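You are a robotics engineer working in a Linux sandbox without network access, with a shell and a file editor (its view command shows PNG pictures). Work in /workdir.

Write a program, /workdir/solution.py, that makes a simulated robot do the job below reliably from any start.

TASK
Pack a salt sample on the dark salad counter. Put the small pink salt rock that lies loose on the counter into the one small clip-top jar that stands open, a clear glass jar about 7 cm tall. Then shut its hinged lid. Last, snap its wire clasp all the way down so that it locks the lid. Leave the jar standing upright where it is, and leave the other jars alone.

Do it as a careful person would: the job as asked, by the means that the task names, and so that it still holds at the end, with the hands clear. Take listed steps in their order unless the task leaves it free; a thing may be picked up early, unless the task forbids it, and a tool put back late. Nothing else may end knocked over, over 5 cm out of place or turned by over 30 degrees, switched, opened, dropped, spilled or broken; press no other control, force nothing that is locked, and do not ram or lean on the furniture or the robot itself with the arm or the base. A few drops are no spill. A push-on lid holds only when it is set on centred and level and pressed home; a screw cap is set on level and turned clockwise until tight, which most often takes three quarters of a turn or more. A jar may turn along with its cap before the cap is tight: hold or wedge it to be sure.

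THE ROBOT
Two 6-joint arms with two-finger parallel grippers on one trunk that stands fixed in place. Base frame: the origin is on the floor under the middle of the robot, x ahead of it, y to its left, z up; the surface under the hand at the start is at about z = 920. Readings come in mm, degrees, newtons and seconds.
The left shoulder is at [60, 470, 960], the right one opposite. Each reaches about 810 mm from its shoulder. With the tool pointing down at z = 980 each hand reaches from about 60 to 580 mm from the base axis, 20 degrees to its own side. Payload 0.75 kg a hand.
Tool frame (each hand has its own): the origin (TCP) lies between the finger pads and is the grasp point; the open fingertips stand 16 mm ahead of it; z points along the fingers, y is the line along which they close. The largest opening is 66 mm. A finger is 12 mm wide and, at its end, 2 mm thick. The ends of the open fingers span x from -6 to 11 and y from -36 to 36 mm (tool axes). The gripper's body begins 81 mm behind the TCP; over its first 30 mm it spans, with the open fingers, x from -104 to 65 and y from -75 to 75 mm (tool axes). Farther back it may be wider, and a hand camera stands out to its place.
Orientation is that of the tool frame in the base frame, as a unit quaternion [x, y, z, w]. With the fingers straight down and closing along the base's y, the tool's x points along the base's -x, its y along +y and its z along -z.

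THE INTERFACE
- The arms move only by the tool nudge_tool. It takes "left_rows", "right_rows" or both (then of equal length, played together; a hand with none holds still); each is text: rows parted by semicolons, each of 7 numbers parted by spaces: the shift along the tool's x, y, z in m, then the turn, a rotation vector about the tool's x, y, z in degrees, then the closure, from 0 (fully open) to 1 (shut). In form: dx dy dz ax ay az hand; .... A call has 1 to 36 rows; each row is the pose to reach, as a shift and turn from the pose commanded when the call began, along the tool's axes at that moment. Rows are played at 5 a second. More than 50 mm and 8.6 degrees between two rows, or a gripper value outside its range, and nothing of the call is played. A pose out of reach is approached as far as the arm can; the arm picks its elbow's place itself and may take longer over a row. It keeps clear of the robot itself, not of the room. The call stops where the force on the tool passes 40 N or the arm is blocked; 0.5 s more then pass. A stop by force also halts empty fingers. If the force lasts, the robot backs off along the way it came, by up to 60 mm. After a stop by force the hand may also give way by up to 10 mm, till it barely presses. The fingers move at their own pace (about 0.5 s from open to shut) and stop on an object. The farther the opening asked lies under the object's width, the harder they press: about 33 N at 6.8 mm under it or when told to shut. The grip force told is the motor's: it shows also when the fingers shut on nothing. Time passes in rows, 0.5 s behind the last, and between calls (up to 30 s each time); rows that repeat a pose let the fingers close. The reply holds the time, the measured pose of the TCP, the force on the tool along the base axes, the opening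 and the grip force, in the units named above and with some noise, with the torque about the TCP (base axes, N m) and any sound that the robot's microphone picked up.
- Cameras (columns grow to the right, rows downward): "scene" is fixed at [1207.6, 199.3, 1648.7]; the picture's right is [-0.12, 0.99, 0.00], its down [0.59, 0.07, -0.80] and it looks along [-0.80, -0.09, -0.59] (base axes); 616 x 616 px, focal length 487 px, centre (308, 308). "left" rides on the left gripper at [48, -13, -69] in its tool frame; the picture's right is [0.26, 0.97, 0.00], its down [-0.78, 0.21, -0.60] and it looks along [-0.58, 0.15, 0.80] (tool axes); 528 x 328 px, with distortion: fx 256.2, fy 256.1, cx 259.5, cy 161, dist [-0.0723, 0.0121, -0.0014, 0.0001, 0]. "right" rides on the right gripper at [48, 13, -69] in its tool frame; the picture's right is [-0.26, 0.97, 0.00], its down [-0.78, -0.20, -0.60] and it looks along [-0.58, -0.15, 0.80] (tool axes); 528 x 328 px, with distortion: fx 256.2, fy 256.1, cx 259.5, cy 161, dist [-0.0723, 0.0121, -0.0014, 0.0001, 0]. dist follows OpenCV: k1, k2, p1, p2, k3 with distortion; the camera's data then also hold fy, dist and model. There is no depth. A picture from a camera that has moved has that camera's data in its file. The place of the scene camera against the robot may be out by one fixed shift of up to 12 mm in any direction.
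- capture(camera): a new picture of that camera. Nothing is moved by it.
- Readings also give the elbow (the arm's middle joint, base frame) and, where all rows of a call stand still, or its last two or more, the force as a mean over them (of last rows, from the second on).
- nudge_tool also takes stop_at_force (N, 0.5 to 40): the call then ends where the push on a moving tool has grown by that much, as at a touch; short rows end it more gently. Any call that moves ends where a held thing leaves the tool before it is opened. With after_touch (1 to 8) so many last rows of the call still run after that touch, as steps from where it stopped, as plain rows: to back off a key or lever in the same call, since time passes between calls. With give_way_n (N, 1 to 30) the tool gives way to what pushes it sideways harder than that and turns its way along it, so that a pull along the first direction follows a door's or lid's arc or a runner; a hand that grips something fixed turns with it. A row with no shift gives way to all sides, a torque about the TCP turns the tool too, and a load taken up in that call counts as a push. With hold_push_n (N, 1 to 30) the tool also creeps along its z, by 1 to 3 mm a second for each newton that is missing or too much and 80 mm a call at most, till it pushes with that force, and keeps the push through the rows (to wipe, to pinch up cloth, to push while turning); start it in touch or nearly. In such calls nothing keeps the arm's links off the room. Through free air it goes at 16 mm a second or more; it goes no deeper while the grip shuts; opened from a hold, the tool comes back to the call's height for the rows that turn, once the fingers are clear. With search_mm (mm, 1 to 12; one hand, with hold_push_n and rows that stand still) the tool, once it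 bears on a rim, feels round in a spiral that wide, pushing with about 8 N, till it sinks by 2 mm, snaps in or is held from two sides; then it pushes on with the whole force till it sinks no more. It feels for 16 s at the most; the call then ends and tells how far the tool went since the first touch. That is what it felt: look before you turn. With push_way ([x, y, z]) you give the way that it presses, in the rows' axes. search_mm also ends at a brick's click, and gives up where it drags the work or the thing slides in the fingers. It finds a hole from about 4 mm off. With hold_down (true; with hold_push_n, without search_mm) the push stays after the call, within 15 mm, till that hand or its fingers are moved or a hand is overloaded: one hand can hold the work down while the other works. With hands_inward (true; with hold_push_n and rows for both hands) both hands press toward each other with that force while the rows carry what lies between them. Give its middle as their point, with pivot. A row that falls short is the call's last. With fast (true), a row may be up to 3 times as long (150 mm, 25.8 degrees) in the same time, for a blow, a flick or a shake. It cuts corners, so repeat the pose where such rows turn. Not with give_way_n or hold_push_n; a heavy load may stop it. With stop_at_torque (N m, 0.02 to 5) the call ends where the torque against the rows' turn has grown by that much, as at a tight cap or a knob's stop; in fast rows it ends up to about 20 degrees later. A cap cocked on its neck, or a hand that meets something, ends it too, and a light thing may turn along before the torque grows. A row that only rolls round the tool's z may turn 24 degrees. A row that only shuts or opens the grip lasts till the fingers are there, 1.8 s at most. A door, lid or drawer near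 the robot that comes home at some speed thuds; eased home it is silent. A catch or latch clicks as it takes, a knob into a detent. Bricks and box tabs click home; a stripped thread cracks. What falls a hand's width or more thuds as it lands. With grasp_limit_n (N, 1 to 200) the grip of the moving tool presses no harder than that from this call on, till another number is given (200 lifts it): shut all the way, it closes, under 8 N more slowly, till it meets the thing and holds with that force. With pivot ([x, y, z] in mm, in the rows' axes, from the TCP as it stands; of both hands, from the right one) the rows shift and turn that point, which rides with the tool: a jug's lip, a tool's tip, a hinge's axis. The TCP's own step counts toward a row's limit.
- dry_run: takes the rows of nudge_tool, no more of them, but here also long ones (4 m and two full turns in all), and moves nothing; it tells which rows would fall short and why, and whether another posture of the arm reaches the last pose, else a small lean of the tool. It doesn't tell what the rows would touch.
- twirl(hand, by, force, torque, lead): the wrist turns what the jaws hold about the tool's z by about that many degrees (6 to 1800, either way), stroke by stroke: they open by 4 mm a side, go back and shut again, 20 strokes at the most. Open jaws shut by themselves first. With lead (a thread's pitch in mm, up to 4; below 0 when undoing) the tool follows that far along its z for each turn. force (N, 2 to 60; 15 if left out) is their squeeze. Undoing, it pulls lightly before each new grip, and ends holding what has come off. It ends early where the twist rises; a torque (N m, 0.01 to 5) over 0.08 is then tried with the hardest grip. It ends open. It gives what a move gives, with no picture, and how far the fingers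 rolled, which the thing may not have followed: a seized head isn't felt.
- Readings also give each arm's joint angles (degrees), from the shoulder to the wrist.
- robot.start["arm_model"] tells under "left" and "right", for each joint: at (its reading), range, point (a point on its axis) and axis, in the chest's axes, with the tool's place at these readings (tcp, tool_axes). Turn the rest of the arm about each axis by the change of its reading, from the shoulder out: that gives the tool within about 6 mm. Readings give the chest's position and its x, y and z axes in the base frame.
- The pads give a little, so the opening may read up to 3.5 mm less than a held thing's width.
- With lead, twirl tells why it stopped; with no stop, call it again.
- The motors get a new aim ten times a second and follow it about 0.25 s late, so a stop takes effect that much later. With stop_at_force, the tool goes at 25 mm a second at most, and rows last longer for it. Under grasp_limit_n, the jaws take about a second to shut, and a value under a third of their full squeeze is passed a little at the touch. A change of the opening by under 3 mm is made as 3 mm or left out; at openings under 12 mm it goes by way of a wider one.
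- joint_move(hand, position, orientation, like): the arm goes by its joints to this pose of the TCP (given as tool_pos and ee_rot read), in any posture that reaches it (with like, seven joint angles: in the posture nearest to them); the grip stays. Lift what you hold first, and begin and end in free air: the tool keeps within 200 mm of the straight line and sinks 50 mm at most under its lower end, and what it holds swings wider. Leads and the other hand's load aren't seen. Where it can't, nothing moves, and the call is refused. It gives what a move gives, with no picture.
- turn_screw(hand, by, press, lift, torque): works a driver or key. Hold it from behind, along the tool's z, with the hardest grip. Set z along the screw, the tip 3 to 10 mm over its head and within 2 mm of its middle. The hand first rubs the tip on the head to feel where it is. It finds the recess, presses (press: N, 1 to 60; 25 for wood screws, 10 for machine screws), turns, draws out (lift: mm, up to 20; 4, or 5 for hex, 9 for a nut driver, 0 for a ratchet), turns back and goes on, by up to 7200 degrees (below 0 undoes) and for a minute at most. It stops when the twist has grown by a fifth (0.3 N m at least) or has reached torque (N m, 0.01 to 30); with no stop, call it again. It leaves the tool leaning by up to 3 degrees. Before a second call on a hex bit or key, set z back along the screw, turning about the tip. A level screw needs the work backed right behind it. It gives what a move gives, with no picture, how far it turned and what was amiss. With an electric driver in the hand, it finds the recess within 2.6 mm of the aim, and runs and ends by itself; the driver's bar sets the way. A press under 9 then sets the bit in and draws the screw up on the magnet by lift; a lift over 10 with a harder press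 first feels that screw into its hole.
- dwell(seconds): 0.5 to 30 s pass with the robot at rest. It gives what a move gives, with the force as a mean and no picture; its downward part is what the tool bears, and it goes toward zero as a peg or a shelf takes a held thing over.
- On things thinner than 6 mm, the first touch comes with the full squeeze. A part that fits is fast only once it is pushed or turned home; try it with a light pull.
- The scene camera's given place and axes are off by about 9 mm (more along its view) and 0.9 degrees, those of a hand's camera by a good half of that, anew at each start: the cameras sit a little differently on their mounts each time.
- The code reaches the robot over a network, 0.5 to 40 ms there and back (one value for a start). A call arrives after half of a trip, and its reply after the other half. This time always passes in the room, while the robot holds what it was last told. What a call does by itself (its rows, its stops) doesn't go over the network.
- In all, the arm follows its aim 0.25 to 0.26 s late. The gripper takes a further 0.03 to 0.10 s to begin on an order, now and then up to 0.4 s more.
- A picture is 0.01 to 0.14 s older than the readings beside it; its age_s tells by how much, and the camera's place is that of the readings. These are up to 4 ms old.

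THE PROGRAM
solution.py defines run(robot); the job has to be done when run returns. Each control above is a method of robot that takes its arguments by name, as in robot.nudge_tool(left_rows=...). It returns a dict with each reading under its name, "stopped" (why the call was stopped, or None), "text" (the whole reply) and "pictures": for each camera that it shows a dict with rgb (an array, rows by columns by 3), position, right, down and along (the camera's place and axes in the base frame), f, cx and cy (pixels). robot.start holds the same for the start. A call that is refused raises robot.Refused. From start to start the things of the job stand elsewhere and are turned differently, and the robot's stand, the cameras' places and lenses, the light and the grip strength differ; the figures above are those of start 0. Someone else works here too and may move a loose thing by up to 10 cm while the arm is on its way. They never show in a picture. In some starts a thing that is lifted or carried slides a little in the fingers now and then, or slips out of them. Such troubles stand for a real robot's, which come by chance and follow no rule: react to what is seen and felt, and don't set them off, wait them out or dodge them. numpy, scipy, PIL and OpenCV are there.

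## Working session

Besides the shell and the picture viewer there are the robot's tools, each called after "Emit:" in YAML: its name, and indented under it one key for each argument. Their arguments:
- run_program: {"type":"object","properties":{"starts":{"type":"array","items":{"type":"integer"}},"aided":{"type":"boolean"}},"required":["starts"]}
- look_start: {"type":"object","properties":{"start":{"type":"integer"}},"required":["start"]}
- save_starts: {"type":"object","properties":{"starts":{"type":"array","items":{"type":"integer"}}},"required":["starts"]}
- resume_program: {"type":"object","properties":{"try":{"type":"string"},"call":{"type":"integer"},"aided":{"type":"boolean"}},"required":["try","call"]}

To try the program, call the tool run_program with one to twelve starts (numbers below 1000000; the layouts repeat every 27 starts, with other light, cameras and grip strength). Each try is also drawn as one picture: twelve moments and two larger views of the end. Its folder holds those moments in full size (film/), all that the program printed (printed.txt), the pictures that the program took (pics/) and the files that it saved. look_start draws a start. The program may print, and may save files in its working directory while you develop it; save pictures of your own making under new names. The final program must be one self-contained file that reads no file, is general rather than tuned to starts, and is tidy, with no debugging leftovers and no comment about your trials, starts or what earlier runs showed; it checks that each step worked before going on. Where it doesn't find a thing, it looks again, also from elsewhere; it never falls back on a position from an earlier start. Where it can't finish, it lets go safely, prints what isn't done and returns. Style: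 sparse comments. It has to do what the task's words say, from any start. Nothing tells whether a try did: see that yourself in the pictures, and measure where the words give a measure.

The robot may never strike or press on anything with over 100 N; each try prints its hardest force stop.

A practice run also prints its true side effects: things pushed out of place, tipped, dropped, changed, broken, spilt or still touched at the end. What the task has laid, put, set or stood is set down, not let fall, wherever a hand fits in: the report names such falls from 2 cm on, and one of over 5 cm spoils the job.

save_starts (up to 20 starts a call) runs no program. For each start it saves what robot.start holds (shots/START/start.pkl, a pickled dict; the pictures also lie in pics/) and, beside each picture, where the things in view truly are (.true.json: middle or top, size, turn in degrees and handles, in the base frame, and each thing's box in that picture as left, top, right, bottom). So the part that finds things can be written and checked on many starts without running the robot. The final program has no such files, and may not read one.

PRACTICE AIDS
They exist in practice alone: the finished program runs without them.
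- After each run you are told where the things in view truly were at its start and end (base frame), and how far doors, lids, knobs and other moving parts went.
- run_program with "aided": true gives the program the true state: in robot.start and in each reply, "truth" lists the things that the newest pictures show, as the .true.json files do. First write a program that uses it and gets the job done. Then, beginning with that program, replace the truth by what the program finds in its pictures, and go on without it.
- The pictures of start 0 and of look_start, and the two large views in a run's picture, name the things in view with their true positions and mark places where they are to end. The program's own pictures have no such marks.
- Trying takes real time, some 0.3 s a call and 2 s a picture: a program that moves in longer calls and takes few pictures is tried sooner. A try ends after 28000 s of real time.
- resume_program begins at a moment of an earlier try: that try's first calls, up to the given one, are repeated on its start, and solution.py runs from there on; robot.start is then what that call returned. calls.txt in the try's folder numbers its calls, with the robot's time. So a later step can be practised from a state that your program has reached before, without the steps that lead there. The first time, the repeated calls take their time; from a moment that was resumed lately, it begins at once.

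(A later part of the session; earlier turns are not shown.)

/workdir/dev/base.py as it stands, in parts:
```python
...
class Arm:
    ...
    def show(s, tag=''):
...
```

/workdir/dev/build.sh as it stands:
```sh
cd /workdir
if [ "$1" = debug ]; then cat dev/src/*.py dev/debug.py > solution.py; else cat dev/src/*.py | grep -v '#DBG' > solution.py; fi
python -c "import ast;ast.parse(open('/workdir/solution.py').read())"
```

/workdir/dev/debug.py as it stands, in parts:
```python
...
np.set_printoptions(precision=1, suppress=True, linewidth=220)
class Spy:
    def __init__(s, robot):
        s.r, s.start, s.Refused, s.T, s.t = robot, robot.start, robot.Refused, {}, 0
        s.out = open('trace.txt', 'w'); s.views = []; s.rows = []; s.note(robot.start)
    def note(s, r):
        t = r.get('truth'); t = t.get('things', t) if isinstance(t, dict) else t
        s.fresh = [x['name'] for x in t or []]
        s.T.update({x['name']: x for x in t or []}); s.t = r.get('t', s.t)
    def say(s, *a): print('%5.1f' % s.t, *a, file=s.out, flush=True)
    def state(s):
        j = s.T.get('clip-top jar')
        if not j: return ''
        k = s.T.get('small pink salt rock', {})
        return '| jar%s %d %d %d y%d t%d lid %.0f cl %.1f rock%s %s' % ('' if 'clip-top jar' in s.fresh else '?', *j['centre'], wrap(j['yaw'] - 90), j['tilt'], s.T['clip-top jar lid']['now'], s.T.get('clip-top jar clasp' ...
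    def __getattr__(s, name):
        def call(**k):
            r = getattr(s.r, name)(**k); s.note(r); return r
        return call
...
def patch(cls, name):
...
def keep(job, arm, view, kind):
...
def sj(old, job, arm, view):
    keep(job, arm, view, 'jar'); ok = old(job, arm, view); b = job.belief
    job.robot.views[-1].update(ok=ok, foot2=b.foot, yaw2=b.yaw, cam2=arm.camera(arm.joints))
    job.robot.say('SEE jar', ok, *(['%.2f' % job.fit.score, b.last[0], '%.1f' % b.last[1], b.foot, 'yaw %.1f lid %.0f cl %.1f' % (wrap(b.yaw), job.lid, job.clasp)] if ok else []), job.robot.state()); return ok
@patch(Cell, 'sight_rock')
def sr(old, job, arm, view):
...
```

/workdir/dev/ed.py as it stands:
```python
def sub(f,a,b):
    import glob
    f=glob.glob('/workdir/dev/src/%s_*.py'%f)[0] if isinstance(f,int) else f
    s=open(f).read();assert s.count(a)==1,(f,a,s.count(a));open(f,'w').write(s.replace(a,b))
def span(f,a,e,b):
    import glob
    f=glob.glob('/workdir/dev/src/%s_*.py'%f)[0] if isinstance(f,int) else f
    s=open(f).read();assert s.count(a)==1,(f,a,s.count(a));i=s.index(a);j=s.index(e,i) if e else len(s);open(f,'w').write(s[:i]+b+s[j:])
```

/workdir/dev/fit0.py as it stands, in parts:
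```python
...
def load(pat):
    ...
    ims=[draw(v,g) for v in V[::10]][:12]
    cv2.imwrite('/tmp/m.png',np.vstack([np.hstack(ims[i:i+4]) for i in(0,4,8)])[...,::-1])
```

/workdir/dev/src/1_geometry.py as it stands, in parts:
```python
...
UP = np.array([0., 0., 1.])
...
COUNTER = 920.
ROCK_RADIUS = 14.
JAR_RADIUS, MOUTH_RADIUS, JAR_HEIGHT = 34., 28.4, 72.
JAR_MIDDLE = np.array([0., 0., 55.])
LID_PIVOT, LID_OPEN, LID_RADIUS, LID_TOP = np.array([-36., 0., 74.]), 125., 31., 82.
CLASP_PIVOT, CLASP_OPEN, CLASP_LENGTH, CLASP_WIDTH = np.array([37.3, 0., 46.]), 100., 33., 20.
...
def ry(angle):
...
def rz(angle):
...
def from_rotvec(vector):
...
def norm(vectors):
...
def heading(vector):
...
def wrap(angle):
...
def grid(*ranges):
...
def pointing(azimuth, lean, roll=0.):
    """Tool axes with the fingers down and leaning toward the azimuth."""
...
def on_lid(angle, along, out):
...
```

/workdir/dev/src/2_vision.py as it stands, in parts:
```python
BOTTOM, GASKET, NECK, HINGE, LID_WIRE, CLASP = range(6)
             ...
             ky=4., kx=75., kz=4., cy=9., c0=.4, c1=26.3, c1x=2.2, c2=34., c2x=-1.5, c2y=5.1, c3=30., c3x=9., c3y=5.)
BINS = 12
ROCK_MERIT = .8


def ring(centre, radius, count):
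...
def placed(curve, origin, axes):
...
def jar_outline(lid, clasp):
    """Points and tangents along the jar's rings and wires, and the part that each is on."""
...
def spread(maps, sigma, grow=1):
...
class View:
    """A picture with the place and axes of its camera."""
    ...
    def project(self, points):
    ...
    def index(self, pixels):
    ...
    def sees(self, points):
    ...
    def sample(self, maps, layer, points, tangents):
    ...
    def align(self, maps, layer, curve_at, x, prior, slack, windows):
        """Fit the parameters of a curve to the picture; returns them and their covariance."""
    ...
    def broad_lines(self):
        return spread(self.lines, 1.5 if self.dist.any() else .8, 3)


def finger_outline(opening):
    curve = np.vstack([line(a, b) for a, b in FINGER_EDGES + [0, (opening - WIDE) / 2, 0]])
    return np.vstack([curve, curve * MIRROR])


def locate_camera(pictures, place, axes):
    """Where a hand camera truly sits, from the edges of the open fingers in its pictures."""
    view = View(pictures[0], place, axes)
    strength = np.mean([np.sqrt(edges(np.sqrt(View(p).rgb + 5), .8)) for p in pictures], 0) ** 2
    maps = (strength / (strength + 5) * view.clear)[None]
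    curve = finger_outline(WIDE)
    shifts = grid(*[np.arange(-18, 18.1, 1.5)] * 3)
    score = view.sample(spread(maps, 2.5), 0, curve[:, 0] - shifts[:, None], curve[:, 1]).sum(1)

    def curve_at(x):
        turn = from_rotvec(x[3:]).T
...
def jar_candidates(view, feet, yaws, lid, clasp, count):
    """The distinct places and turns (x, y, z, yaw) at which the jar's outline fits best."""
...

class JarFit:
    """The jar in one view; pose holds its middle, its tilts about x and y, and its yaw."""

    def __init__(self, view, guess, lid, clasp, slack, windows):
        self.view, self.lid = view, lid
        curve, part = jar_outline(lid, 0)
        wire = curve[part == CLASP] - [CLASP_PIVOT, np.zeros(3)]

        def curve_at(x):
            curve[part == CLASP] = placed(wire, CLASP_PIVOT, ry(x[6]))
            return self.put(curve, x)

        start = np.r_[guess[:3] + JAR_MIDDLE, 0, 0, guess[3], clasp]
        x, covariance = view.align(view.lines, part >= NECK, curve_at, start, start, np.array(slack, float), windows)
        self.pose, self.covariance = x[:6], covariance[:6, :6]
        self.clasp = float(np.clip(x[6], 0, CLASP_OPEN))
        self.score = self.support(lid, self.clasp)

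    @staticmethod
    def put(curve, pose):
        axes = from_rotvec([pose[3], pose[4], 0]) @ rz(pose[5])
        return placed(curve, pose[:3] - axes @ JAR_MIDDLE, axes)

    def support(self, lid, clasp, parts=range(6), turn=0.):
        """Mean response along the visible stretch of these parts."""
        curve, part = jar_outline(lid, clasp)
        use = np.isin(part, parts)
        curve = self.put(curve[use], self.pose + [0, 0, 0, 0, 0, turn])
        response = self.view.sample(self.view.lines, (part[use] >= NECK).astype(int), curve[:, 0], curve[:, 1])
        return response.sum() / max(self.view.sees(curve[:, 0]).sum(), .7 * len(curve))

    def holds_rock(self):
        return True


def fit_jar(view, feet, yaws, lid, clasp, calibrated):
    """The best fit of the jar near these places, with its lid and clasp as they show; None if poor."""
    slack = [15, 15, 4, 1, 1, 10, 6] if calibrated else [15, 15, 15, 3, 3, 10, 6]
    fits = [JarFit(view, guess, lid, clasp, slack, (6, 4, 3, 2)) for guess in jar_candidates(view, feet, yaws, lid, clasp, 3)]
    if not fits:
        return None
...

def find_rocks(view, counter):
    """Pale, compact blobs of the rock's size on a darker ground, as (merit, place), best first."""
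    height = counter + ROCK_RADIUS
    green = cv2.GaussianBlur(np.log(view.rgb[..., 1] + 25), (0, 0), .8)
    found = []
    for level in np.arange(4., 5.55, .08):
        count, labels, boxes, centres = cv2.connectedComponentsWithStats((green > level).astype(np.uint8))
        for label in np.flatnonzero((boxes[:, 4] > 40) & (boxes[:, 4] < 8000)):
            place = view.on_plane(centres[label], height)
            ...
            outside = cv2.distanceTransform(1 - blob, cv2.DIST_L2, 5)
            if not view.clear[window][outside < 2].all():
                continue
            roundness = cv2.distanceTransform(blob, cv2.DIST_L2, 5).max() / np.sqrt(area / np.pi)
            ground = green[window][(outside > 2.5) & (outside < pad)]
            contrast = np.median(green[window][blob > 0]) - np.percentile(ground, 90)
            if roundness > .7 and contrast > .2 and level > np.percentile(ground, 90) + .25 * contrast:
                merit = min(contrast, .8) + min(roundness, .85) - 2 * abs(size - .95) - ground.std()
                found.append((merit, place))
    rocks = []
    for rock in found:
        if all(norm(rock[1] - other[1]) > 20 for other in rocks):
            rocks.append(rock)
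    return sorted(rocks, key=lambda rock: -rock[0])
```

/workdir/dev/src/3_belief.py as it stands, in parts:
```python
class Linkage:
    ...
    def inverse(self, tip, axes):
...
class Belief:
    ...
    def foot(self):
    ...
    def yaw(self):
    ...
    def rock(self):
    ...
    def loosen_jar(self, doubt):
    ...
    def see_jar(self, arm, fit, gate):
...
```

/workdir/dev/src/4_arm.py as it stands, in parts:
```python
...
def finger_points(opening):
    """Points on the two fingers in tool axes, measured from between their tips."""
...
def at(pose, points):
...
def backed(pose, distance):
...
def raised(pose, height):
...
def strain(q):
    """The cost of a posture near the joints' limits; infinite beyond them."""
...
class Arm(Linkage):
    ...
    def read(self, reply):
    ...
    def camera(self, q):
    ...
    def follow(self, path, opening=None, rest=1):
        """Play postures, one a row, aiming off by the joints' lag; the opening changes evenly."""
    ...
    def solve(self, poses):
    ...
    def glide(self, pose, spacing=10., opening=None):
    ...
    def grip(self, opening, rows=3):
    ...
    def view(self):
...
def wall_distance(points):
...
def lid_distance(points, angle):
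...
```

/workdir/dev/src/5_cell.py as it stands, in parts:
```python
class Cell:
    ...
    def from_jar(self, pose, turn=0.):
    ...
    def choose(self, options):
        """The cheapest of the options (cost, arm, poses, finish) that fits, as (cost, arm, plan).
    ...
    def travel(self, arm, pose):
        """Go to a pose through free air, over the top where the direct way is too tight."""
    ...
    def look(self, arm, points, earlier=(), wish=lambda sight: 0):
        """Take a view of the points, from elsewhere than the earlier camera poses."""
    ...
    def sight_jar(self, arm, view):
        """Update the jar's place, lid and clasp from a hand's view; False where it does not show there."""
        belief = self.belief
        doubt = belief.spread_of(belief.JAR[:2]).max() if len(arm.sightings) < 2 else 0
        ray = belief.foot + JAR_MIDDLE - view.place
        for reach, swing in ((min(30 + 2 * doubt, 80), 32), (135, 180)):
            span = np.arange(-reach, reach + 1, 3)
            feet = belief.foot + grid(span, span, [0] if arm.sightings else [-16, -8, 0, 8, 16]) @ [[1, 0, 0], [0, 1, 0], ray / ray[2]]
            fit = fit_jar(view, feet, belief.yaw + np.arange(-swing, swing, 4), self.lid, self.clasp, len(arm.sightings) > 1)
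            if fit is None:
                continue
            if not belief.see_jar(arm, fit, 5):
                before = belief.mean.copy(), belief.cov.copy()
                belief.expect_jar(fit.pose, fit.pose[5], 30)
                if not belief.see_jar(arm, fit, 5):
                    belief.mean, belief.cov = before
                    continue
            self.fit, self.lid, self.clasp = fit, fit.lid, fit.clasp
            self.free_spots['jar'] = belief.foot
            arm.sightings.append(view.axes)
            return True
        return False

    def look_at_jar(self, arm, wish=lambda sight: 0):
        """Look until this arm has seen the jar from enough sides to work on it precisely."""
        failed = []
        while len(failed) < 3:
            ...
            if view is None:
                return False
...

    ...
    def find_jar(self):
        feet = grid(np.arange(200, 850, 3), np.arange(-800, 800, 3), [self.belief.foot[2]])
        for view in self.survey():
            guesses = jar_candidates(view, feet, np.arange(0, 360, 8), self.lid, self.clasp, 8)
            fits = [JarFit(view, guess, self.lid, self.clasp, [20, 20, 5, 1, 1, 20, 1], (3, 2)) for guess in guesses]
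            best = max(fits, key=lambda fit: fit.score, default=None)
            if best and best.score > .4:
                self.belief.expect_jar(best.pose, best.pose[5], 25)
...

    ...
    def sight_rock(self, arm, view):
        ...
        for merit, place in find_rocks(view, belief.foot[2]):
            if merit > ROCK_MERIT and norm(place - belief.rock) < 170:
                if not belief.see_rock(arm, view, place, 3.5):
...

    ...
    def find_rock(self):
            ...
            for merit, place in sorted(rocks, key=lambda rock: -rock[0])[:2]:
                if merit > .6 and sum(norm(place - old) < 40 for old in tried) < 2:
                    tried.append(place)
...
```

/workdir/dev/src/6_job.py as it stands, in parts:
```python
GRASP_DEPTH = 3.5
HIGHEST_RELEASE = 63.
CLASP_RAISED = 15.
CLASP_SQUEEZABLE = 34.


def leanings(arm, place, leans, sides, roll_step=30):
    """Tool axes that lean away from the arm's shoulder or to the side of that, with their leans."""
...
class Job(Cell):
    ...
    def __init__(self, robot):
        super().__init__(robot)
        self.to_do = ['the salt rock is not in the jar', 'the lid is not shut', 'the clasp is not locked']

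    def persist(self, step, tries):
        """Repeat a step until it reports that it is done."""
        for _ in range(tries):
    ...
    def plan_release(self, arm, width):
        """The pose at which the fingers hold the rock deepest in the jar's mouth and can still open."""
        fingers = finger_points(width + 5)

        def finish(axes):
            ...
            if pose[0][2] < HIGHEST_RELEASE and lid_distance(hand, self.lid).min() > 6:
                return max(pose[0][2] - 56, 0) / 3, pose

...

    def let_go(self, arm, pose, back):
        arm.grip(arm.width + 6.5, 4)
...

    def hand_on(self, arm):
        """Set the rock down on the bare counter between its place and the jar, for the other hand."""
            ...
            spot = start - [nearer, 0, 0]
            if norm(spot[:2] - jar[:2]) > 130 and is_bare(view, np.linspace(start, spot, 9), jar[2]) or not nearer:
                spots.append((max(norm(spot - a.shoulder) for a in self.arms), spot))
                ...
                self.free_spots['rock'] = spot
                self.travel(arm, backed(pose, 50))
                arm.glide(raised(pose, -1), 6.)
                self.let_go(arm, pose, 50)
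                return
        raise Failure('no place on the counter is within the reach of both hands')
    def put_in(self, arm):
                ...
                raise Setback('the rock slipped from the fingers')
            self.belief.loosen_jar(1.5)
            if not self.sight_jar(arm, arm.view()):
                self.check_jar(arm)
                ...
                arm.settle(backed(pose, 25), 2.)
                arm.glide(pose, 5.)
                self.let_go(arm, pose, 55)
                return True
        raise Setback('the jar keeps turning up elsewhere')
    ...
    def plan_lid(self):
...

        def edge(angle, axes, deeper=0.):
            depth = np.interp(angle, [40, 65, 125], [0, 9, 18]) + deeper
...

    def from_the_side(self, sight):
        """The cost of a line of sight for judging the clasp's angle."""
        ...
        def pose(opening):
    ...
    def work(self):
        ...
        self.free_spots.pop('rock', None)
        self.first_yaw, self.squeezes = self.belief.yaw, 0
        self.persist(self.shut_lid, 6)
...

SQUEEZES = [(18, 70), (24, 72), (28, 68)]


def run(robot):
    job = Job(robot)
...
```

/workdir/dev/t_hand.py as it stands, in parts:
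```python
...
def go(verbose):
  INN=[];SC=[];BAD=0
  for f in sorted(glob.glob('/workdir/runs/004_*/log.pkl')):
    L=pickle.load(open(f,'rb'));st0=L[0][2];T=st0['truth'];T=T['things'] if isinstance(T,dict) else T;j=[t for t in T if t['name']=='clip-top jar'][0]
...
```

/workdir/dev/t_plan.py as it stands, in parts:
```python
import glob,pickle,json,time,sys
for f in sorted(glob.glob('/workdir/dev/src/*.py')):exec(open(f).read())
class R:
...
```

View /workdir/runs/025_start17/film.png

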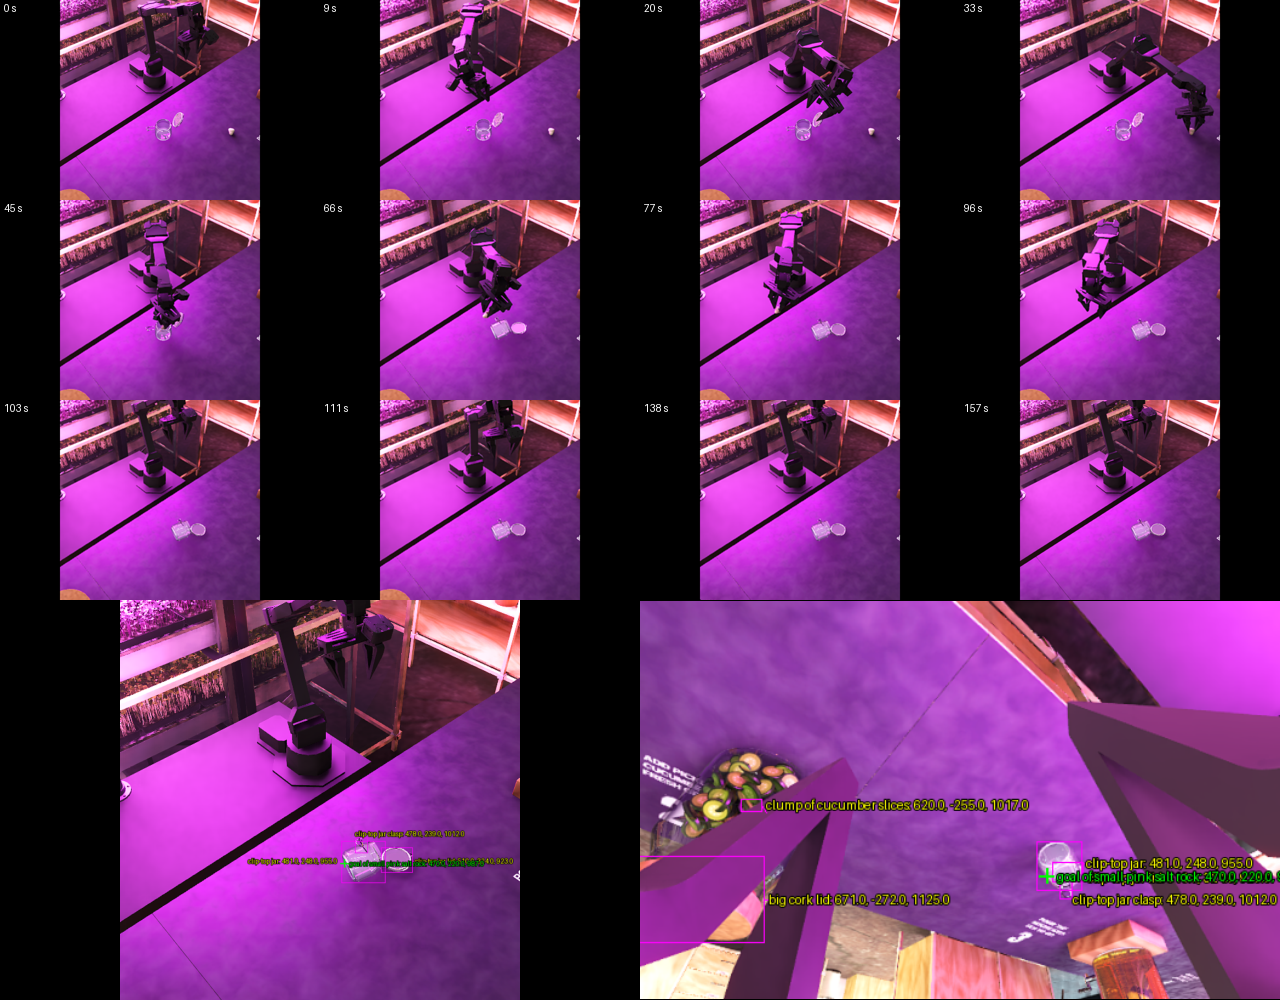

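```bash
cd /workdir
cat > dev/load.py <<'E'
import glob,pickle,sys,time
for f in sorted(glob.glob('/workdir/dev/src/*.py')): exec(compile(open(f).read(),f,'exec'))
np.set_printoptions(precision=1,suppress=True,linewidth=200)
def views_of(run):
    d=glob.glob('/workdir/runs/'+run)[0]
    return pickle.load(open(d+'/log.pkl','rb'))[0]
def mk(v):
    w=View(v['pic'],v['place'],v['axes']); w.clear=v['clear']; return w
def tile(ims,cols,path='/tmp/m.png'):
    h=max(i.shape[0] for i in ims);w=max(i.shape[1] for i in ims)
    ims=[np.pad(i,((0,h-i.shape[0]),(0,w-i.shape[1]),(0,0))) for i in ims]
    while len(ims)%cols: ims.append(0*ims[0])
    cv2.imwrite(path,np.vstack([np.hstack(ims[i:i+cols]) for i in range(0,len(ims),cols)])[...,::-1])
def crop(w,centre,half=90,size=400,pts=(),text=''):
    c=w.project(centre);k=size/2/half
    M=np.array([[k,0,size/2-k*c[0]],[0,k,size/2-k*c[1]]])
    im=cv2.warpAffine(w.rgb.astype(np.uint8),M,(size,size),flags=cv2.INTER_CUBIC)
    for p,col in pts:
        for q in w.project(p): cv2.circle(im,tuple(((q-c)*k+size/2).round().astype(int).tolist()),1,col,-1)
    cv2.putText(im,text,(3,14),0,.45,(255,255,0),1)
    return im
E
cat > dev/show.py <<'E'
exec(open('/workdir/dev/load.py').read())
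V=views_of(sys.argv[1]);ims=[]
if len(sys.argv)==2:
    for i,v in enumerate(V): print(i,v['kind'],v['t'],v['side'],v['holding'],v.get('ok'),v['lid'],'%.0f'%v['clasp'])
    sys.exit()
for i in map(int,sys.argv[2:]):
    v=V[i];w=mk(v);im=v['pic']['rgb'].copy()
    p=jar_outline(v['lid'],v['clasp'])[0][::2,0]@rz(v['yaw']).T+v['foot']
    for q in w.project(p): cv2.circle(im,tuple(q.round().astype(int).tolist()),0,(0,255,0),-1)
    cv2.putText(im,'%d t%.0f'%(i,v['t']),(3,14),0,.45,(255,255,0),1);ims.append(im)
tile(ims,2)
E
python dev/show.py 025_start21 | head -12; python dev/show.py 025_start21 2 5 6 7
```

```text
0 jar 7.7 left False True 125.0 100
1 jar 13.7 left False True 125.0 100
2 jar 21.4 left False True 125.0 99
3 rock 24.7 left False None 125.0 100
4 rock 28.6 left False None 125.0 100
5 rock 32.0 left False None 125.0 100
6 rock 35.3 left False None 125.0 100
7 jar 48.2 left True True 125.0 100
8 jar 58.3 left True False 125.0 100
9 jar 62.0 left True True 125.0 100
10 jar 80.4 left False False 125.0 95
11 jar 85.4 left False False 125.0 95
```

View /tmp/m.png

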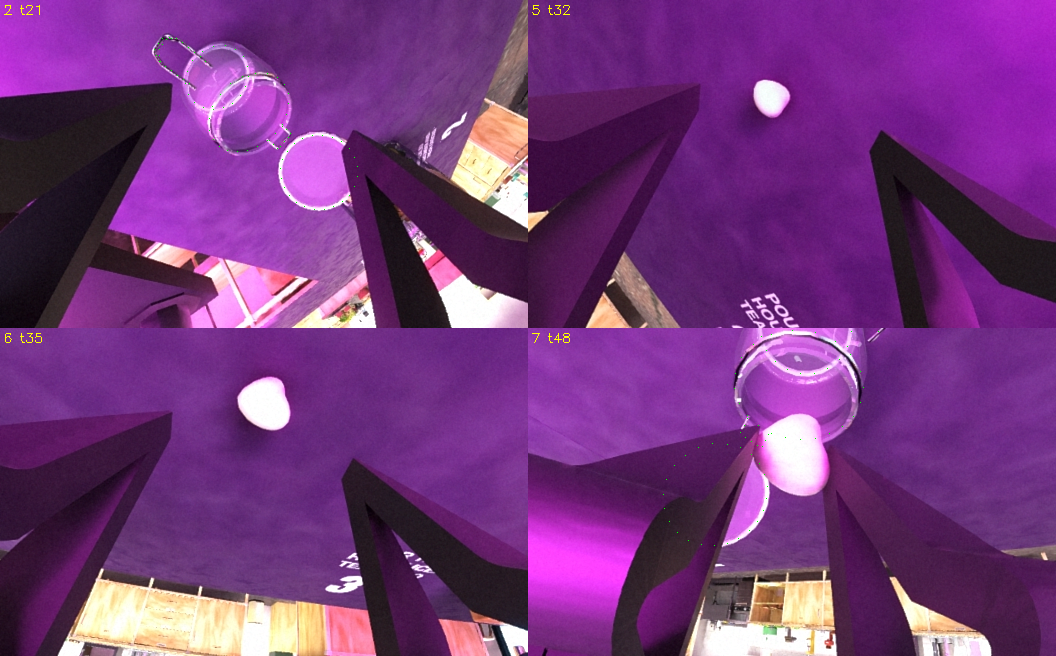

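```bash
cd /workdir && cat dev/t_scene.py dev/t_plan.py && ls shots/0 shots/0/pics runs/025_start21/pics | head -70 | tr '\n' ' '
```

```text
import glob,pickle,json,time,sys
for f in sorted(glob.glob('/workdir/dev/src/[12]_*.py')):exec(open(f).read())
np.set_printoptions(precision=2,suppress=True,linewidth=200)
if len(sys.argv)>1:MODE=sys.argv[1]
for s in sorted(int(p.split('/')[-1]) for p in glob.glob('/workdir/shots/*')):
    r=pickle.load(open(f'/workdir/shots/{s}/start.pkl','rb'));T={t['name']:t for t in json.load(open(f'/workdir/shots/{s}/pics/000_scene.true.json'))['things']}
    v=View(r['pictures']['scene']);t=time.time();j=T['clip-top jar']
    C=jar_candidates(v,grid(np.arange(200,850,3),np.arange(-800,800,3),[COUNTER]),np.arange(0,360,8),LID_OPEN,CLASP_OPEN,8)
    F=sorted([JarFit(v,c,LID_OPEN,CLASP_OPEN,[20,20,5,1,1,20],(3,2)) for c in C],key=lambda f:-f.score);f=F[0]
    o=[g.score for g in F if norm(g.pose[:2]-f.pose[:2])>15 or abs(wrap(g.pose[5]-f.pose[5]))>20]
    R=find_rocks(v,COUNTER);d=[norm(k[1][:2]-T['small pink salt rock']['centre'][:2]) for k in R]
    print(s,'%.1fs'%(time.time()-t),(f.pose[:2]-j['centre'][:2]).round(),'%.0f %.2f/%.2f'%(wrap(f.pose[5]-j['yaw']+90),f.score,max(o+[0])),'rock',*['%.0f %s'%(e,np.r_[k[0],k[2:]]) for e,k in zip(d,R[:2])])
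import glob,pickle,json,time,sys
for f in sorted(glob.glob('/workdir/dev/src/*.py')):exec(open(f).read())
class R:
    class Refused(Exception):pass
for s in map(int,sys.argv[1:]) if sys.argv[1:] else list(range(27))+[35,38,39,41,47]:
    R.start=pickle.load(open(f'/workdir/shots/{s}/start.pkl','rb'));T={t['name']:t for t in json.load(open(f'/workdir/shots/{s}/pics/000_scene.true.json'))['things']}
    J=Job(R);B=J.belief;j=T['clip-top jar'];B.expect_jar(j['centre'],j['yaw']-90,1);B.mean[14]=j['foot_top_z'][0];B.expect_rock(T['small pink salt rock']['centre'],1);J.free_spots=dict(jar=B.foot,rock=B.rock);t=time.time();o=''
    a=J.arm=J.choose_rock_arm();g=J.plan_grasp(a,B.rock);r=J.plan_release(a,26)
    o+='%s grasp %.1f l%.0f rel %s'%(a.side[0],g[0],lean_of(g[2][1]),'%.1f l%.0f z%.0f'%(r[0],lean_of(r[2][1]),r[2][0][2]) if r[1] else 'RELAY');t1=time.time()
    del J.free_spots['rock'];c,a,p=J.plan_lid();o+=' | lid %s %.1f l%.0f'%(a.side[0],c,lean_of(p[0][1])) if a else ' | NO LID';J.arm=a;J.lid=0;J.first_yaw=B.yaw;t2=time.time()
    try:
        while J.clasp>CLASP_SQUEEZABLE:
            tu=J.choose_turn();c,a,(p,e)=J.plan_stroke(J.clasp,tu,J.arms);J.arm=a;B.mean[15]+=tu;J.clasp=e;o+=' | %s%s %.1f l%.0f s%.0f>%.0f'%(a.side[0],' T%d'%tu if tu else '',c,lean_of(p[0][1]),np.degrees(np.arccos(min(1,abs(p[0][1][1,1])))),e)
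        c,a,p=J.plan_squeeze(J.clasp,0);o+=' | sq %s %.1f x%.0f t%.0f l%.0f'%(a.side[0],c,p[0][0],np.degrees(np.arcsin(-p[1][2])),lean_of(p[2])) if a else ' | NO SQ'
    except Failure as f:o+=' FAIL'
    print(s,o,'(%.0f %.0f %.0fs)'%(t1-t,t2-t1,time.time()-t2),flush=True)
runs/025_start21/pics: 000_left.json 000_left.png 000_right.json 000_right.png 000_scene.json 000_scene.png 003_scene.json 003_scene.png 007_left.json 007_left.png 010_left.json 010_left.png 013_left.json 013_left.png 014_scene.json 014_scene.png 016_left.json 016_left.png 019_left.json 019_left.png 021_left.json 021_left.png 024_left.json 024_left.png 034_left.json 034_left.png 040_left.json 040_left.png 042_left.json 042_left.png 054_left.json 054_left.png 057_left.json 057_left.png 060_left.json 060_left.png 061_scene.json 061_scene.png 064_scene.json 064_scene.png 067_left.json 067_left.png 070_left.json 070_left.png 072_left.json 072_left.png 081_scene.json 081_scene.png 086_scene.json 086_scene.png 091_scene.json 091_scene.png 093_right.json 093_right.png 095_right.json 095_right.png 098_scene.json 098_scene.png 101_right.json 101_right.png 104_right.json 104_right.png 108_left.json 108_left.png 111_left.json 111_left.png 113_left.json 113_left.png 118_right.json 
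```

```bash
cd /workdir && cat > /tmp/b.py <<'E'
exec(open('/workdir/dev/load.py').read())
def bare(self):
    colour = cv2.GaussianBlur(np.log(self.rgb + 40), (0, 0), 1.3)
    contrast = cv2.morphologyEx(colour, cv2.MORPH_GRADIENT, np.ones((5, 5), np.uint8)).max(2)
    return (contrast < .22) & (colour[..., 1] < colour[..., 2] - .15)
ims=[]
for s in (0,5,12,21,33,39):
    st=pickle.load(open(f'shots/{s}/start.pkl','rb'));w=View(st['pictures']['scene'])
    im=w.rgb.astype(np.uint8);b=bare(w);im[~b]=im[~b]//2+np.uint8([0,110,0]);ims.append(cv2.resize(im,(400,400),interpolation=cv2.INTER_AREA))
tile(ims,3)
E
python /tmp/b.py
```

```text
(no output)
```

View /tmp/m.png

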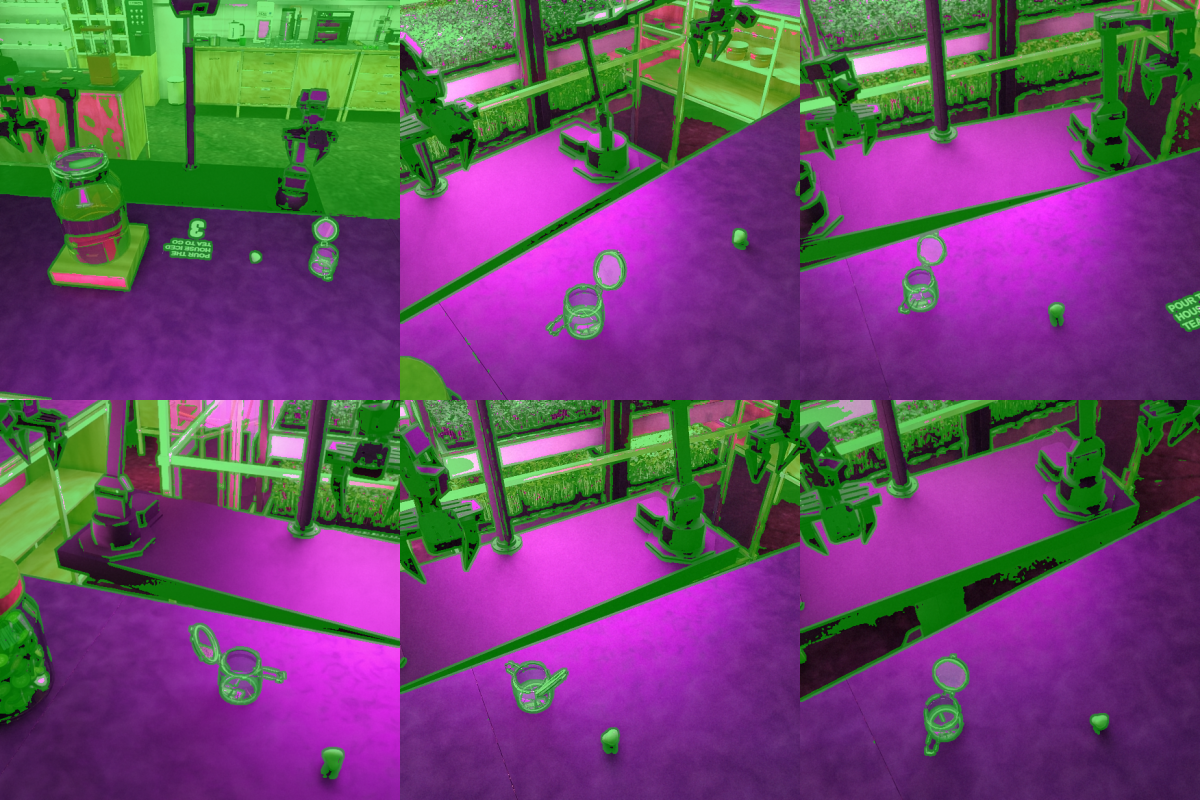

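```bash
cd /workdir && cat > /tmp/e.py <<'E'
from ed import *
sub(2,'''        return spread(self.lines, 1.5 if self.dist.any() else .8, 3)
''','''        return spread(self.lines, 1.5 if self.dist.any() else .8, 3)

    @cached_property
    def bare(self):
        """The pixels that show the plain violet of the empty counter."""
        colour = cv2.GaussianBlur(np.log(self.rgb + 40), (0, 0), 1.3)
        contrast = cv2.morphologyEx(colour, cv2.MORPH_GRADIENT, np.ones((5, 5), np.uint8)).max(2)
        return (contrast < .22) & (colour[..., 1] < colour[..., 2] - .15) & (self.clear > 0)

    def is_bare(self, points):
        return self.bare[self.index(self.project(points))]

    def halo(self, centre, radius):
        """A circle about a point, facing the camera."""
        sight = (centre - self.place) / norm(centre - self.place)
        facing = pointing(heading(sight), np.degrees(np.arccos(-sight[2])))
        return placed(ring(0, radius, 36), centre, facing)[:, 0]
''')
span(2,'class JarFit:','def find_rocks','''class JarFit:
    """The jar in one view; pose holds its middle, its tilts about x and y, and its yaw."""

    def __init__(self, view, guess, lid, clasp, slack, windows):
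        self.view, self.lid = view, lid
        curve, part = jar_outline(lid, 0)
        wire = curve[part == CLASP] - [CLASP_PIVOT, np.zeros(3)]

        def curve_at(x):
            curve[part == CLASP] = placed(wire, CLASP_PIVOT, ry(x[6]))
            return self.put(curve, x)

        start = np.r_[guess[:3] + JAR_MIDDLE, 0, 0, guess[3], clasp]
        x, covariance = view.align(view.lines, part >= NECK, curve_at, start, start, np.array(slack, float), windows)
        self.pose, self.covariance = x[:6], covariance[:6, :6]
        self.guess = np.r_[x[:3] - JAR_MIDDLE, x[5]]
        self.clasp = float(np.clip(x[6], 0, CLASP_OPEN))
        response = self.response(lid, self.clasp)
        self.share = len(response) / len(curve)
        self.score = response.sum() / max(len(response), 1)
        self.merit = (self.score - PLAIN) * self.share

    @staticmethod
    def put(curve, pose):
        axes = from_rotvec([pose[3], pose[4], 0]) @ rz(pose[5])
        return placed(curve, pose[:3] - axes @ JAR_MIDDLE, axes)

    def response(self, lid, clasp, parts=range(6), turn=0.):
        """The line response along the visible stretch of these parts."""
        curve, part = jar_outline(lid, clasp)
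        use = np.isin(part, parts)
        curve = self.put(curve[use], self.pose + [0, 0, 0, 0, 0, turn])
        response = self.view.sample(self.view.lines, (part[use] >= NECK).astype(int), curve[:, 0], curve[:, 1])
        return response[self.view.sees(curve[:, 0])]

    def evidence(self, lid, clasp, parts, turn=0.):
        return (self.response(lid, clasp, parts, turn) - PLAIN).sum()

    def likeliest_state(self, swing):
        """The jar's place and turn, its lid's angle and its clasp's angle as the picture suggests them."""
        turns = np.arange(-swing, swing + 1, 3)
        gasket, turn, lid = max((self.evidence(lid, 0, [GASKET], turn), turn, lid)
                                for turn, lid in product(turns, np.arange(LID_OPEN, 28, -3)))
        if gasket > 9:
            turns = [turn]
        else:
            lid = 0
        _, turn, clasp = max((self.evidence(lid, clasp, [HINGE, CLASP], turn), turn, clasp)
                             for turn, clasp in product(turns, np.arange(0, CLASP_OPEN + 1, 4)))
        return self.guess + [0, 0, 0, turn], lid, clasp

    def stands_free(self):
        return self.view.is_bare(self.view.halo(self.pose[:3] - 15 * UP, 62)).mean() > .45

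    def holds_rock(self):
        return True


def fit_jar(view, feet, yaws, lid, clasp, calibrated):
    """The best fit of the jar near these places, with its lid and clasp as they show."""
    refine = partial(JarFit, view, slack=[15, 15, 4, 1, 1, 10, 6] if calibrated else [15, 15, 15, 3, 3, 10, 6])
    fits = [refine(guess, lid, clasp, windows=(6, 4, 3, 2)) for guess in jar_candidates(view, feet, yaws, lid, clasp, 3)]
    fit = max(fits, key=lambda fit: fit.merit, default=None)
    if fit and fit.share > .6:
        other = refine(*fit.likeliest_state(24), windows=(3, 2, 2))
        if other.merit > fit.merit + .005:
            return other
    return fit


''')
sub(2,"BINS = 12\n","BINS = 12\nPLAIN = .22\n")
sub(2,'''        if all(norm(rock[1] - other[1]) > 20 for other in rocks):''','''        if all(norm(rock[1] - other[1]) > 20 for other in rocks) and view.is_bare(view.halo(rock[1], 30)).mean() > .45:''')
E
PYTHONPATH=dev python /tmp/e.py
cat > dev/t_scene.py <<'E'
exec(open('/workdir/dev/load.py').read());import json
for s in map(int,sys.argv[1:]):
    r=pickle.load(open(f'/workdir/shots/{s}/start.pkl','rb'));T={t['name']:t for t in json.load(open(f'/workdir/shots/{s}/pics/000_scene.true.json'))['things']}
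    v=View(r['pictures']['scene']);t=time.time();j=T['clip-top jar']
    C=jar_candidates(v,grid(np.arange(200,850,3),np.arange(-800,800,3),[COUNTER]),np.arange(0,360,8),LID_OPEN,CLASP_OPEN,8)
    F=sorted([JarFit(v,c,LID_OPEN,CLASP_OPEN,[20,20,5,1,1,20,1],(3,2)) for c in C],key=lambda f:-f.merit);f=F[0]
    fr=lambda f:v.is_bare(v.halo(f.pose[:3] - 15 * UP, 62)).mean()
    o=[g for g in F if norm(g.pose[:2]-f.pose[:2])>60]
    R=find_rocks(v,COUNTER);d=[norm(k[1][:2]-T['small pink salt rock']['centre'][:2]) for k in R]
    print(s,(f.pose[:2]-j['centre'][:2]).round(),'%.0f %.2f b%.2f'%(wrap(f.pose[5]-j['yaw']+90),f.score,fr(f)),*['/%.2f b%.2f'%(g.score,fr(g)) for g in o[:1]],'rock',*['%.0f m%.2f b%.2f'%(e,k[0],v.is_bare(v.halo(k[1],30)).mean()) for e,k in zip(d,R[:2])],flush=True)
E
export OMP_NUM_THREADS=1; python dev/t_scene.py $(seq 0 23) > /tmp/a.txt & python dev/t_scene.py $(seq 24 28) $(seq 30 47) > /tmp/b.txt; wait; cat /tmp/a.txt /tmp/b.txt
```

```text
0 [16. -5.] 1 0.65 b0.78 /0.46 b0.22 rock 22 m1.46 b1.00
1 [-1. 27.] -0 0.66 b0.86 /0.27 b0.44 rock 40 m1.24 b0.86
2 [ -2. -14.] -0 0.65 b0.83 /0.30 b0.56 rock 12 m1.39 b0.94
3 [-50. -38.] -0 0.46 b0.86 /0.37 b0.67 rock 60 m1.13 b1.00
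4 [-7. 27.] -1 0.59 b0.89 /0.34 b0.64 rock 28 m1.45 b0.89
5 [ 1. 18.] -0 0.65 b0.83 /0.27 b0.53 rock 32 m1.46 b0.92
6 [-9. 25.] -0 0.67 b0.83 /0.38 b0.08 rock 26 m1.51 b1.00
7 [-14.  -1.] -0 0.64 b0.89 rock 16 m1.40 b0.94
8 [-4. -0.] -1 0.68 b0.86 /0.34 b0.44 rock 8 m1.29 b0.94
9 [-14.   1.] -1 0.61 b0.83 /0.36 b0.06 rock 9 m1.50 b1.00
10 [-7.  2.] 1 0.64 b0.86 /0.37 b0.06 rock 6 m1.50 b1.00
11 [11.  4.] 1 0.74 b0.64 rock 9 m1.20 b0.86
12 [3. 8.] 0 0.62 b0.86 /0.31 b0.64 rock 10 m1.26 b0.83 709 m0.53 b0.72
13 [-16. -26.] 0 0.59 b0.83 /0.39 b0.00 rock 23 m1.37 b0.78 307 m0.51 b0.64
14 [  6. -11.] 1 0.63 b0.83 /0.35 b0.69 rock 9 m1.42 b1.00
15 [-1.  9.] 1 0.69 b0.83 /0.34 b0.36 rock 9 m1.35 b1.00
16 [1. 5.] 1 0.60 b0.89 /0.31 b0.28 rock 8 m1.37 b1.00
17 [-2. 27.] -1 0.64 b0.86 /0.41 b0.56 rock 32 m1.35 b0.97
18 [ 2. -1.] -0 0.60 b0.86 /0.34 b0.33 rock 6 m1.26 b0.58
19 [-8.  5.] -1 0.66 b0.86 /0.37 b0.06 rock 9 m1.47 b1.00
20 [ 2. 10.] -0 0.63 b0.83 rock 6 m1.45 b1.00
21 [-8.  9.] -1 0.66 b0.83 rock 18 m1.05 b0.89 489 m0.50 b0.58
22 [-10.  -2.] -1 0.58 b0.89 rock 17 m1.38 b0.83
23 [-23. -19.] 1 0.60 b0.89 /0.26 b0.72 rock 28 m1.44 b1.00
24 [ -5. -24.] -0 0.59 b0.86 /0.39 b0.72 rock 20 m1.53 b1.00
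25 [7. 5.] 1 0.69 b0.89 /0.42 b0.78 rock 13 m1.53 b1.00
26 [-28. -13.] 1 0.62 b0.67 /0.35 b0.67 rock 34 m1.36 b0.83
27 [-10.   8.] -0 0.68 b0.89 /0.46 b0.22 rock 8 m1.45 b1.00
28 [ -1. -11.] -1 0.63 b0.94 /0.30 b0.47 rock 12 m1.25 b0.86
30 [-13. -17.] 0 0.61 b0.81 /0.34 b0.64 rock 18 m1.26 b0.97 396 m0.52 b0.58
31 [-16.  11.] -0 0.63 b0.92 rock 22 m1.39 b1.00 338 m0.73 b0.58
32 [-36.  -5.] 0 0.64 b0.92 /0.42 b0.72 rock 33 m0.95 b0.81
33 [19.  5.] 1 0.54 b0.92 /0.37 b0.58 rock 18 m1.19 b1.00
34 [2. 2.] -1 0.70 b0.89 rock 9 m1.45 b0.97
35 [-6. 25.] -0 0.68 b0.89 /0.36 b0.39 rock 23 m1.46 b1.00
36 [9. 5.] 1 0.64 b0.89 /0.34 b0.08 rock 15 m1.42 b1.00
37 [-1.  3.] -1 0.64 b0.86 rock 4 m1.38 b1.00
38 [-5.  0.] 1 0.74 b0.78 /0.37 b0.50 rock 4 m1.26 b0.86
39 [-14.   3.] 0 0.66 b0.89 /0.25 b0.28 rock 12 m1.48 b1.00
40 [ -2. -12.] 0 0.61 b0.81 /0.37 b0.00 rock 10 m1.46 b1.00
41 [ 9. 14.] 0 0.66 b0.56 /0.32 b0.56 rock 16 m1.37 b0.97 503 m0.82 b0.56
42 [-31.  -4.] 2 0.69 b0.67 rock 38 m1.38 b0.92
43 [  3. -21.] 0 0.64 b0.92 /0.37 b0.78 rock 23 m1.50 b0.94
44 [-7. 20.] -1 0.58 b0.83 /0.41 b0.39 rock 31 m1.30 b1.00
45 [16.  9.] 0 0.65 b0.75 /0.38 b0.69 rock 20 m1.23 b0.50 787 m0.42 b0.89
46 [19.  2.] -0 0.61 b0.81 /0.36 b0.11 rock 18 m1.38 b1.00 324 m0.53 b0.50
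47 [-10. -40.] -1 0.54 b0.92 /0.38 b0.44 rock 38 m1.49 b1.00
```

```bash
cd /workdir && cat > /tmp/e.py <<'E'
from ed import *
span(2,'    def halo(self','\n\ndef finger_outline','''    def bare_share(self, centre, radius):
        """How much of a circle about this point shows the bare counter."""
        sight = (centre - self.place) / norm(centre - self.place)
        halo = placed(ring(0, radius, 36), centre, pointing(heading(sight), np.degrees(np.arccos(-sight[2]))))[:, 0]
        return self.is_bare(halo).sum() / max(self.sees(halo).sum(), 24)
''')
span(2,'    def stands_free','    def holds_rock','''    def is_sure(self):
        return self.score > .42 and self.share > .65 and self.view.bare_share(self.pose[:3] - 15 * UP, 62) > .35

''')
sub(2,''' and view.is_bare(view.halo(rock[1], 30)).mean() > .45:''',':')
sub(2,'''                found.append((merit, place))''','''                found.append((merit - 2 * max(.65 - view.bare_share(place, 30), 0), place))''')
sub(2,"ROCK_MERIT = .8","ROCK_MERIT = .65")
sub(5,'''            if fit is None:
                continue
''','''            if not (fit and fit.is_sure()):
                continue
''')
sub(5,'''    def look_at_jar(self''','''    def confirm_jar(self, arm):
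        """Whether the part of the jar that shows from here is where it is believed to be."""
        belief = self.belief
        fit = JarFit(arm.view(), belief.mean[belief.JAR], self.lid, self.clasp, [10, 10, 4, 1, 1, 10, 2], (6, 3, 2))
        belief.loosen_jar(1.5)
        self.probe = fit  #DBG
        return fit.score > .42 and fit.share > .25 and belief.see_jar(arm, fit, 4)

    def look_at_jar(self''')
sub(5,'''            best = max(fits, key=lambda fit: fit.score, default=None)
            if best and best.score > .4:''','''            best = max(filter(JarFit.is_sure, fits), key=lambda fit: fit.merit, default=None)
            if best:''')
sub(5,'''[self.belief.foot[2]])
''','''[self.belief.foot[2]])
        if self.fit:
            feet = feet[norm(feet - self.fit.guess[:3]) < 180]
''')
sub(5,"if merit > .6 and","if merit > ROCK_MERIT and")
sub(1,"34., 28.4, 72.","34., 27.2, 72.")
sub(6,"HIGHEST_RELEASE = 63.","HIGHEST_RELEASE = 66.")
sub(6,"finger_points(width + 5)","finger_points(width + 5.5)")
sub(6,"max(pose[0][2] - 56, 0) / 3","max(pose[0][2] - 59, 0) / 2")
span(6,'    def let_go','    def hand_on','''    @staticmethod
    def release(arm, pose):
        """Open in the jar's mouth and close again, a little higher each time that the rock is still there."""
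        held = arm.width
        for back in (0, 4, 8, 14):
            arm.glide(backed(pose, back), 4.)
            arm.grip(held + 6.5 + back / 2, 4)
            arm.grip(held - 8, 4)
            if arm.width < held - 6:
                arm.holding = False
                break
        arm.glide(backed(pose, 55))

    def set_down(self, arm, pose):
        self.travel(arm, backed(pose, 50))
        arm.glide(raised(pose, -1), 6.)
        arm.follow(arm.solve([raised(pose, -1)] * 4), opening=54, rest=2)
        arm.holding = False
        arm.glide(backed(pose, 50))

''')
sub(6,'''                self.travel(arm, backed(pose, 50))
                arm.glide(raised(pose, -1), 6.)
                self.let_go(arm, pose, 50)
''','''                self.set_down(arm, pose)
''')
sub(6,"is_bare(view, np.linspace(start, spot, 9), jar[2]) or not nearer:","view.is_bare(np.linspace(start, spot - [70, 0, 0], 80) - ROCK_RADIUS * UP).all():")
sub(6,'''            self.belief.loosen_jar(1.5)
            if not self.sight_jar(arm, arm.view()):''','''            if not self.confirm_jar(arm):''')
sub(6,'''                arm.glide(pose, 5.)
                self.let_go(arm, pose, 55)
''','''                self.release(arm, pose)
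''')
span(6,'        def edge(angle, axes, deeper','    def from_the_side','''        def edge(angle, axes, depth):
            depth = np.interp(angle, [40, 65, 125], [0, min(depth, 9), depth])
            return on_lid(angle, np.interp(angle, [40, 60], [58, 67]), 8) + axes[:, 2] * depth, axes

        def beside(angle, axes, depth, gap=None):
            slope = heading([-axes[0, 2], -axes[2, 2]])
            way = ry(-min(angle, slope))[:, 2]
            tips = edge(angle, axes, depth)[0] + np.arange(36, -10, -.7)[:, None] * way
            free = lid_distance(tips[:, None] + fingers @ axes.T, angle).min(1) > (gap or .7)
            drag = 0 if gap else np.interp(angle - slope, [50, 80], [0, 3])
            return tips[max(np.logical_and.accumulate(free).sum() - 1, 0)] - way * drag, axes

        def finish(axes, depth):
            behind = beside(self.lid, axes, 1.5 * depth, 5.5)
            poses = [raised(backed(behind, 20), 20), behind] + [beside(angle, axes, depth) for angle in angles]
            if all(wall_distance(at(pose, fingers)).min() > 4 for pose in poses):
                return 0, [self.from_jar(pose) for pose in poses]

        options = []
        for arm, depth in product(self.arms, (18, 9)):
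            for lean, axes in leanings(arm, self.belief.foot, (0, 10, 20, 28, 35, 42, 49, 56, 62), range(-150, 181, 30)):
                axes = rz(-self.belief.yaw) @ axes
                blunt = np.degrees(np.arcsin(-axes[0, 2])) + 27 * abs(axes[0, 1]) + 15 * abs(axes[0, 0]) - 4 * axes[0, 0]
                cost = max(blunt - 10, 0) ** 2 / 300 + (lean / 30) ** 2 + 3 * axes[1, 2] ** 2 + 2 * (arm is not self.arm)
                poses = [edge(self.lid, axes, 1.5 * depth), edge(80, axes, depth), edge(45, axes, depth), edge(12, axes, depth)]
                options.append((cost + 2 * (depth < 18), arm, [self.from_jar(raised(p, 8)) for p in poses],
                                partial(self.reachable, arm, partial(finish, axes, depth))))
        return self.choose(options)

    @staticmethod
    def reachable(arm, finish):
        result = finish()
        if result and all(strain(arm.inverse(*pose)) < np.inf for pose in result[1]):
            return result

''')
sub(6,'''SQUEEZES = [(18, 70), (24, 72), (28, 68)]


''','')
sub(6,"CLASP_SQUEEZABLE = 34.\n","CLASP_SQUEEZABLE = 34.\nSQUEEZES = [(18, 70), (24, 72), (28, 68)]\n")
sub(6,'''not locked']
''','''not locked']
        self.first_yaw = None
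        self.squeezes = 0
''')
sub(6,"self.first_yaw, self.squeezes = self.belief.yaw, 0","self.first_yaw = self.belief.yaw")
f='/workdir/dev/debug.py'
sub(f,'''    keep(job, arm, view, 'jar'); ok = old(job, arm, view); b = job.belief
''','''    keep(job, arm, view, 'jar'); b = job.belief; T = job.robot.T
    now = np.r_[T['clip-top jar']['centre'], T['clip-top jar']['yaw']] if T else None
    if CHEAT and T and T['clip-top jar lid']['now'] < 10:
        b.mean[b.JAR] += wrap(now - job.was); job.was = now; job.lid = 0; job.clasp = T['clip-top jar clasp']['now']
        if len(arm.sightings) >= 3: job.robot.say('CHEAT', job.robot.state()); return True
    job.was = now
    ok = old(job, arm, view)
''')
sub(f,"class Spy:","CHEAT = True\nclass Spy:")
sub(f,"@patch(Cell, 'sight_rock')",'''@patch(Cell, 'confirm_jar')
def cj(old, job, arm):
    ok = old(job, arm); keep(job, arm, job.probe.view, 'confirm'); b = job.belief
    job.robot.say('SEE confirm', ok, '%.2f share %.2f' % (job.probe.score, job.probe.share), b.last[0], '%.1f' % b.last[1]); return ok
@patch(Cell, 'sight_rock')''')
E
PYTHONPATH=dev python /tmp/e.py && sh dev/build.sh debug; export OMP_NUM_THREADS=1; python dev/t_plan.py 13 2 4 > /tmp/a.txt & python dev/t_plan.py 9 21 17; wait; cat /tmp/a.txt
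```

```text
9 l grasp 1.5 l16 rel 6.8 l34 z65 | lid r 7.4 l42 | r 6.7 l36 s8>60 | r 3.4 l45 s0>26 | sq r 0.7 x2 t16 l18 (3 1 2s)
21 l grasp 1.3 l16 rel 3.7 l22 z61 | lid r 8.5 l56 | l 9.5 l50 s0>60 | l 4.0 l50 s0>26 | sq l 0.6 x2 t16 l22 (1 1 2s)
17 l grasp 0.8 l8 rel 0.2 l0 z57 | lid l 0.6 l10 | l 5.2 l30 s0>60 | l 2.0 l30 s0>26 | sq l 0.3 x2 t16 l16 (0 1 2s)
13 l grasp 2.1 l24 rel 5.4 l28 z63 | lid r 12.3 l62 | l 10.2 l40 s0>72 | l 5.2 l35 s0>49 | l 2.8 l40 s0>26 | sq l 2.4 x12 t22 l22 (1 1 2s)
2 l grasp 3.3 l42 rel RELAY | lid r 8.5 l35 | r 5.2 l30 s0>60 | r 1.8 l30 s0>26 | sq r 0.4 x2 t16 l16 (1 1 2s)
4 l grasp 0.2 l0 rel RELAY | lid l 7.2 l56 | r 7.0 l30 s0>60 | r 1.8 l30 s0>26 | sq r 0.3 x2 t16 l16 (1 1 2s)
```

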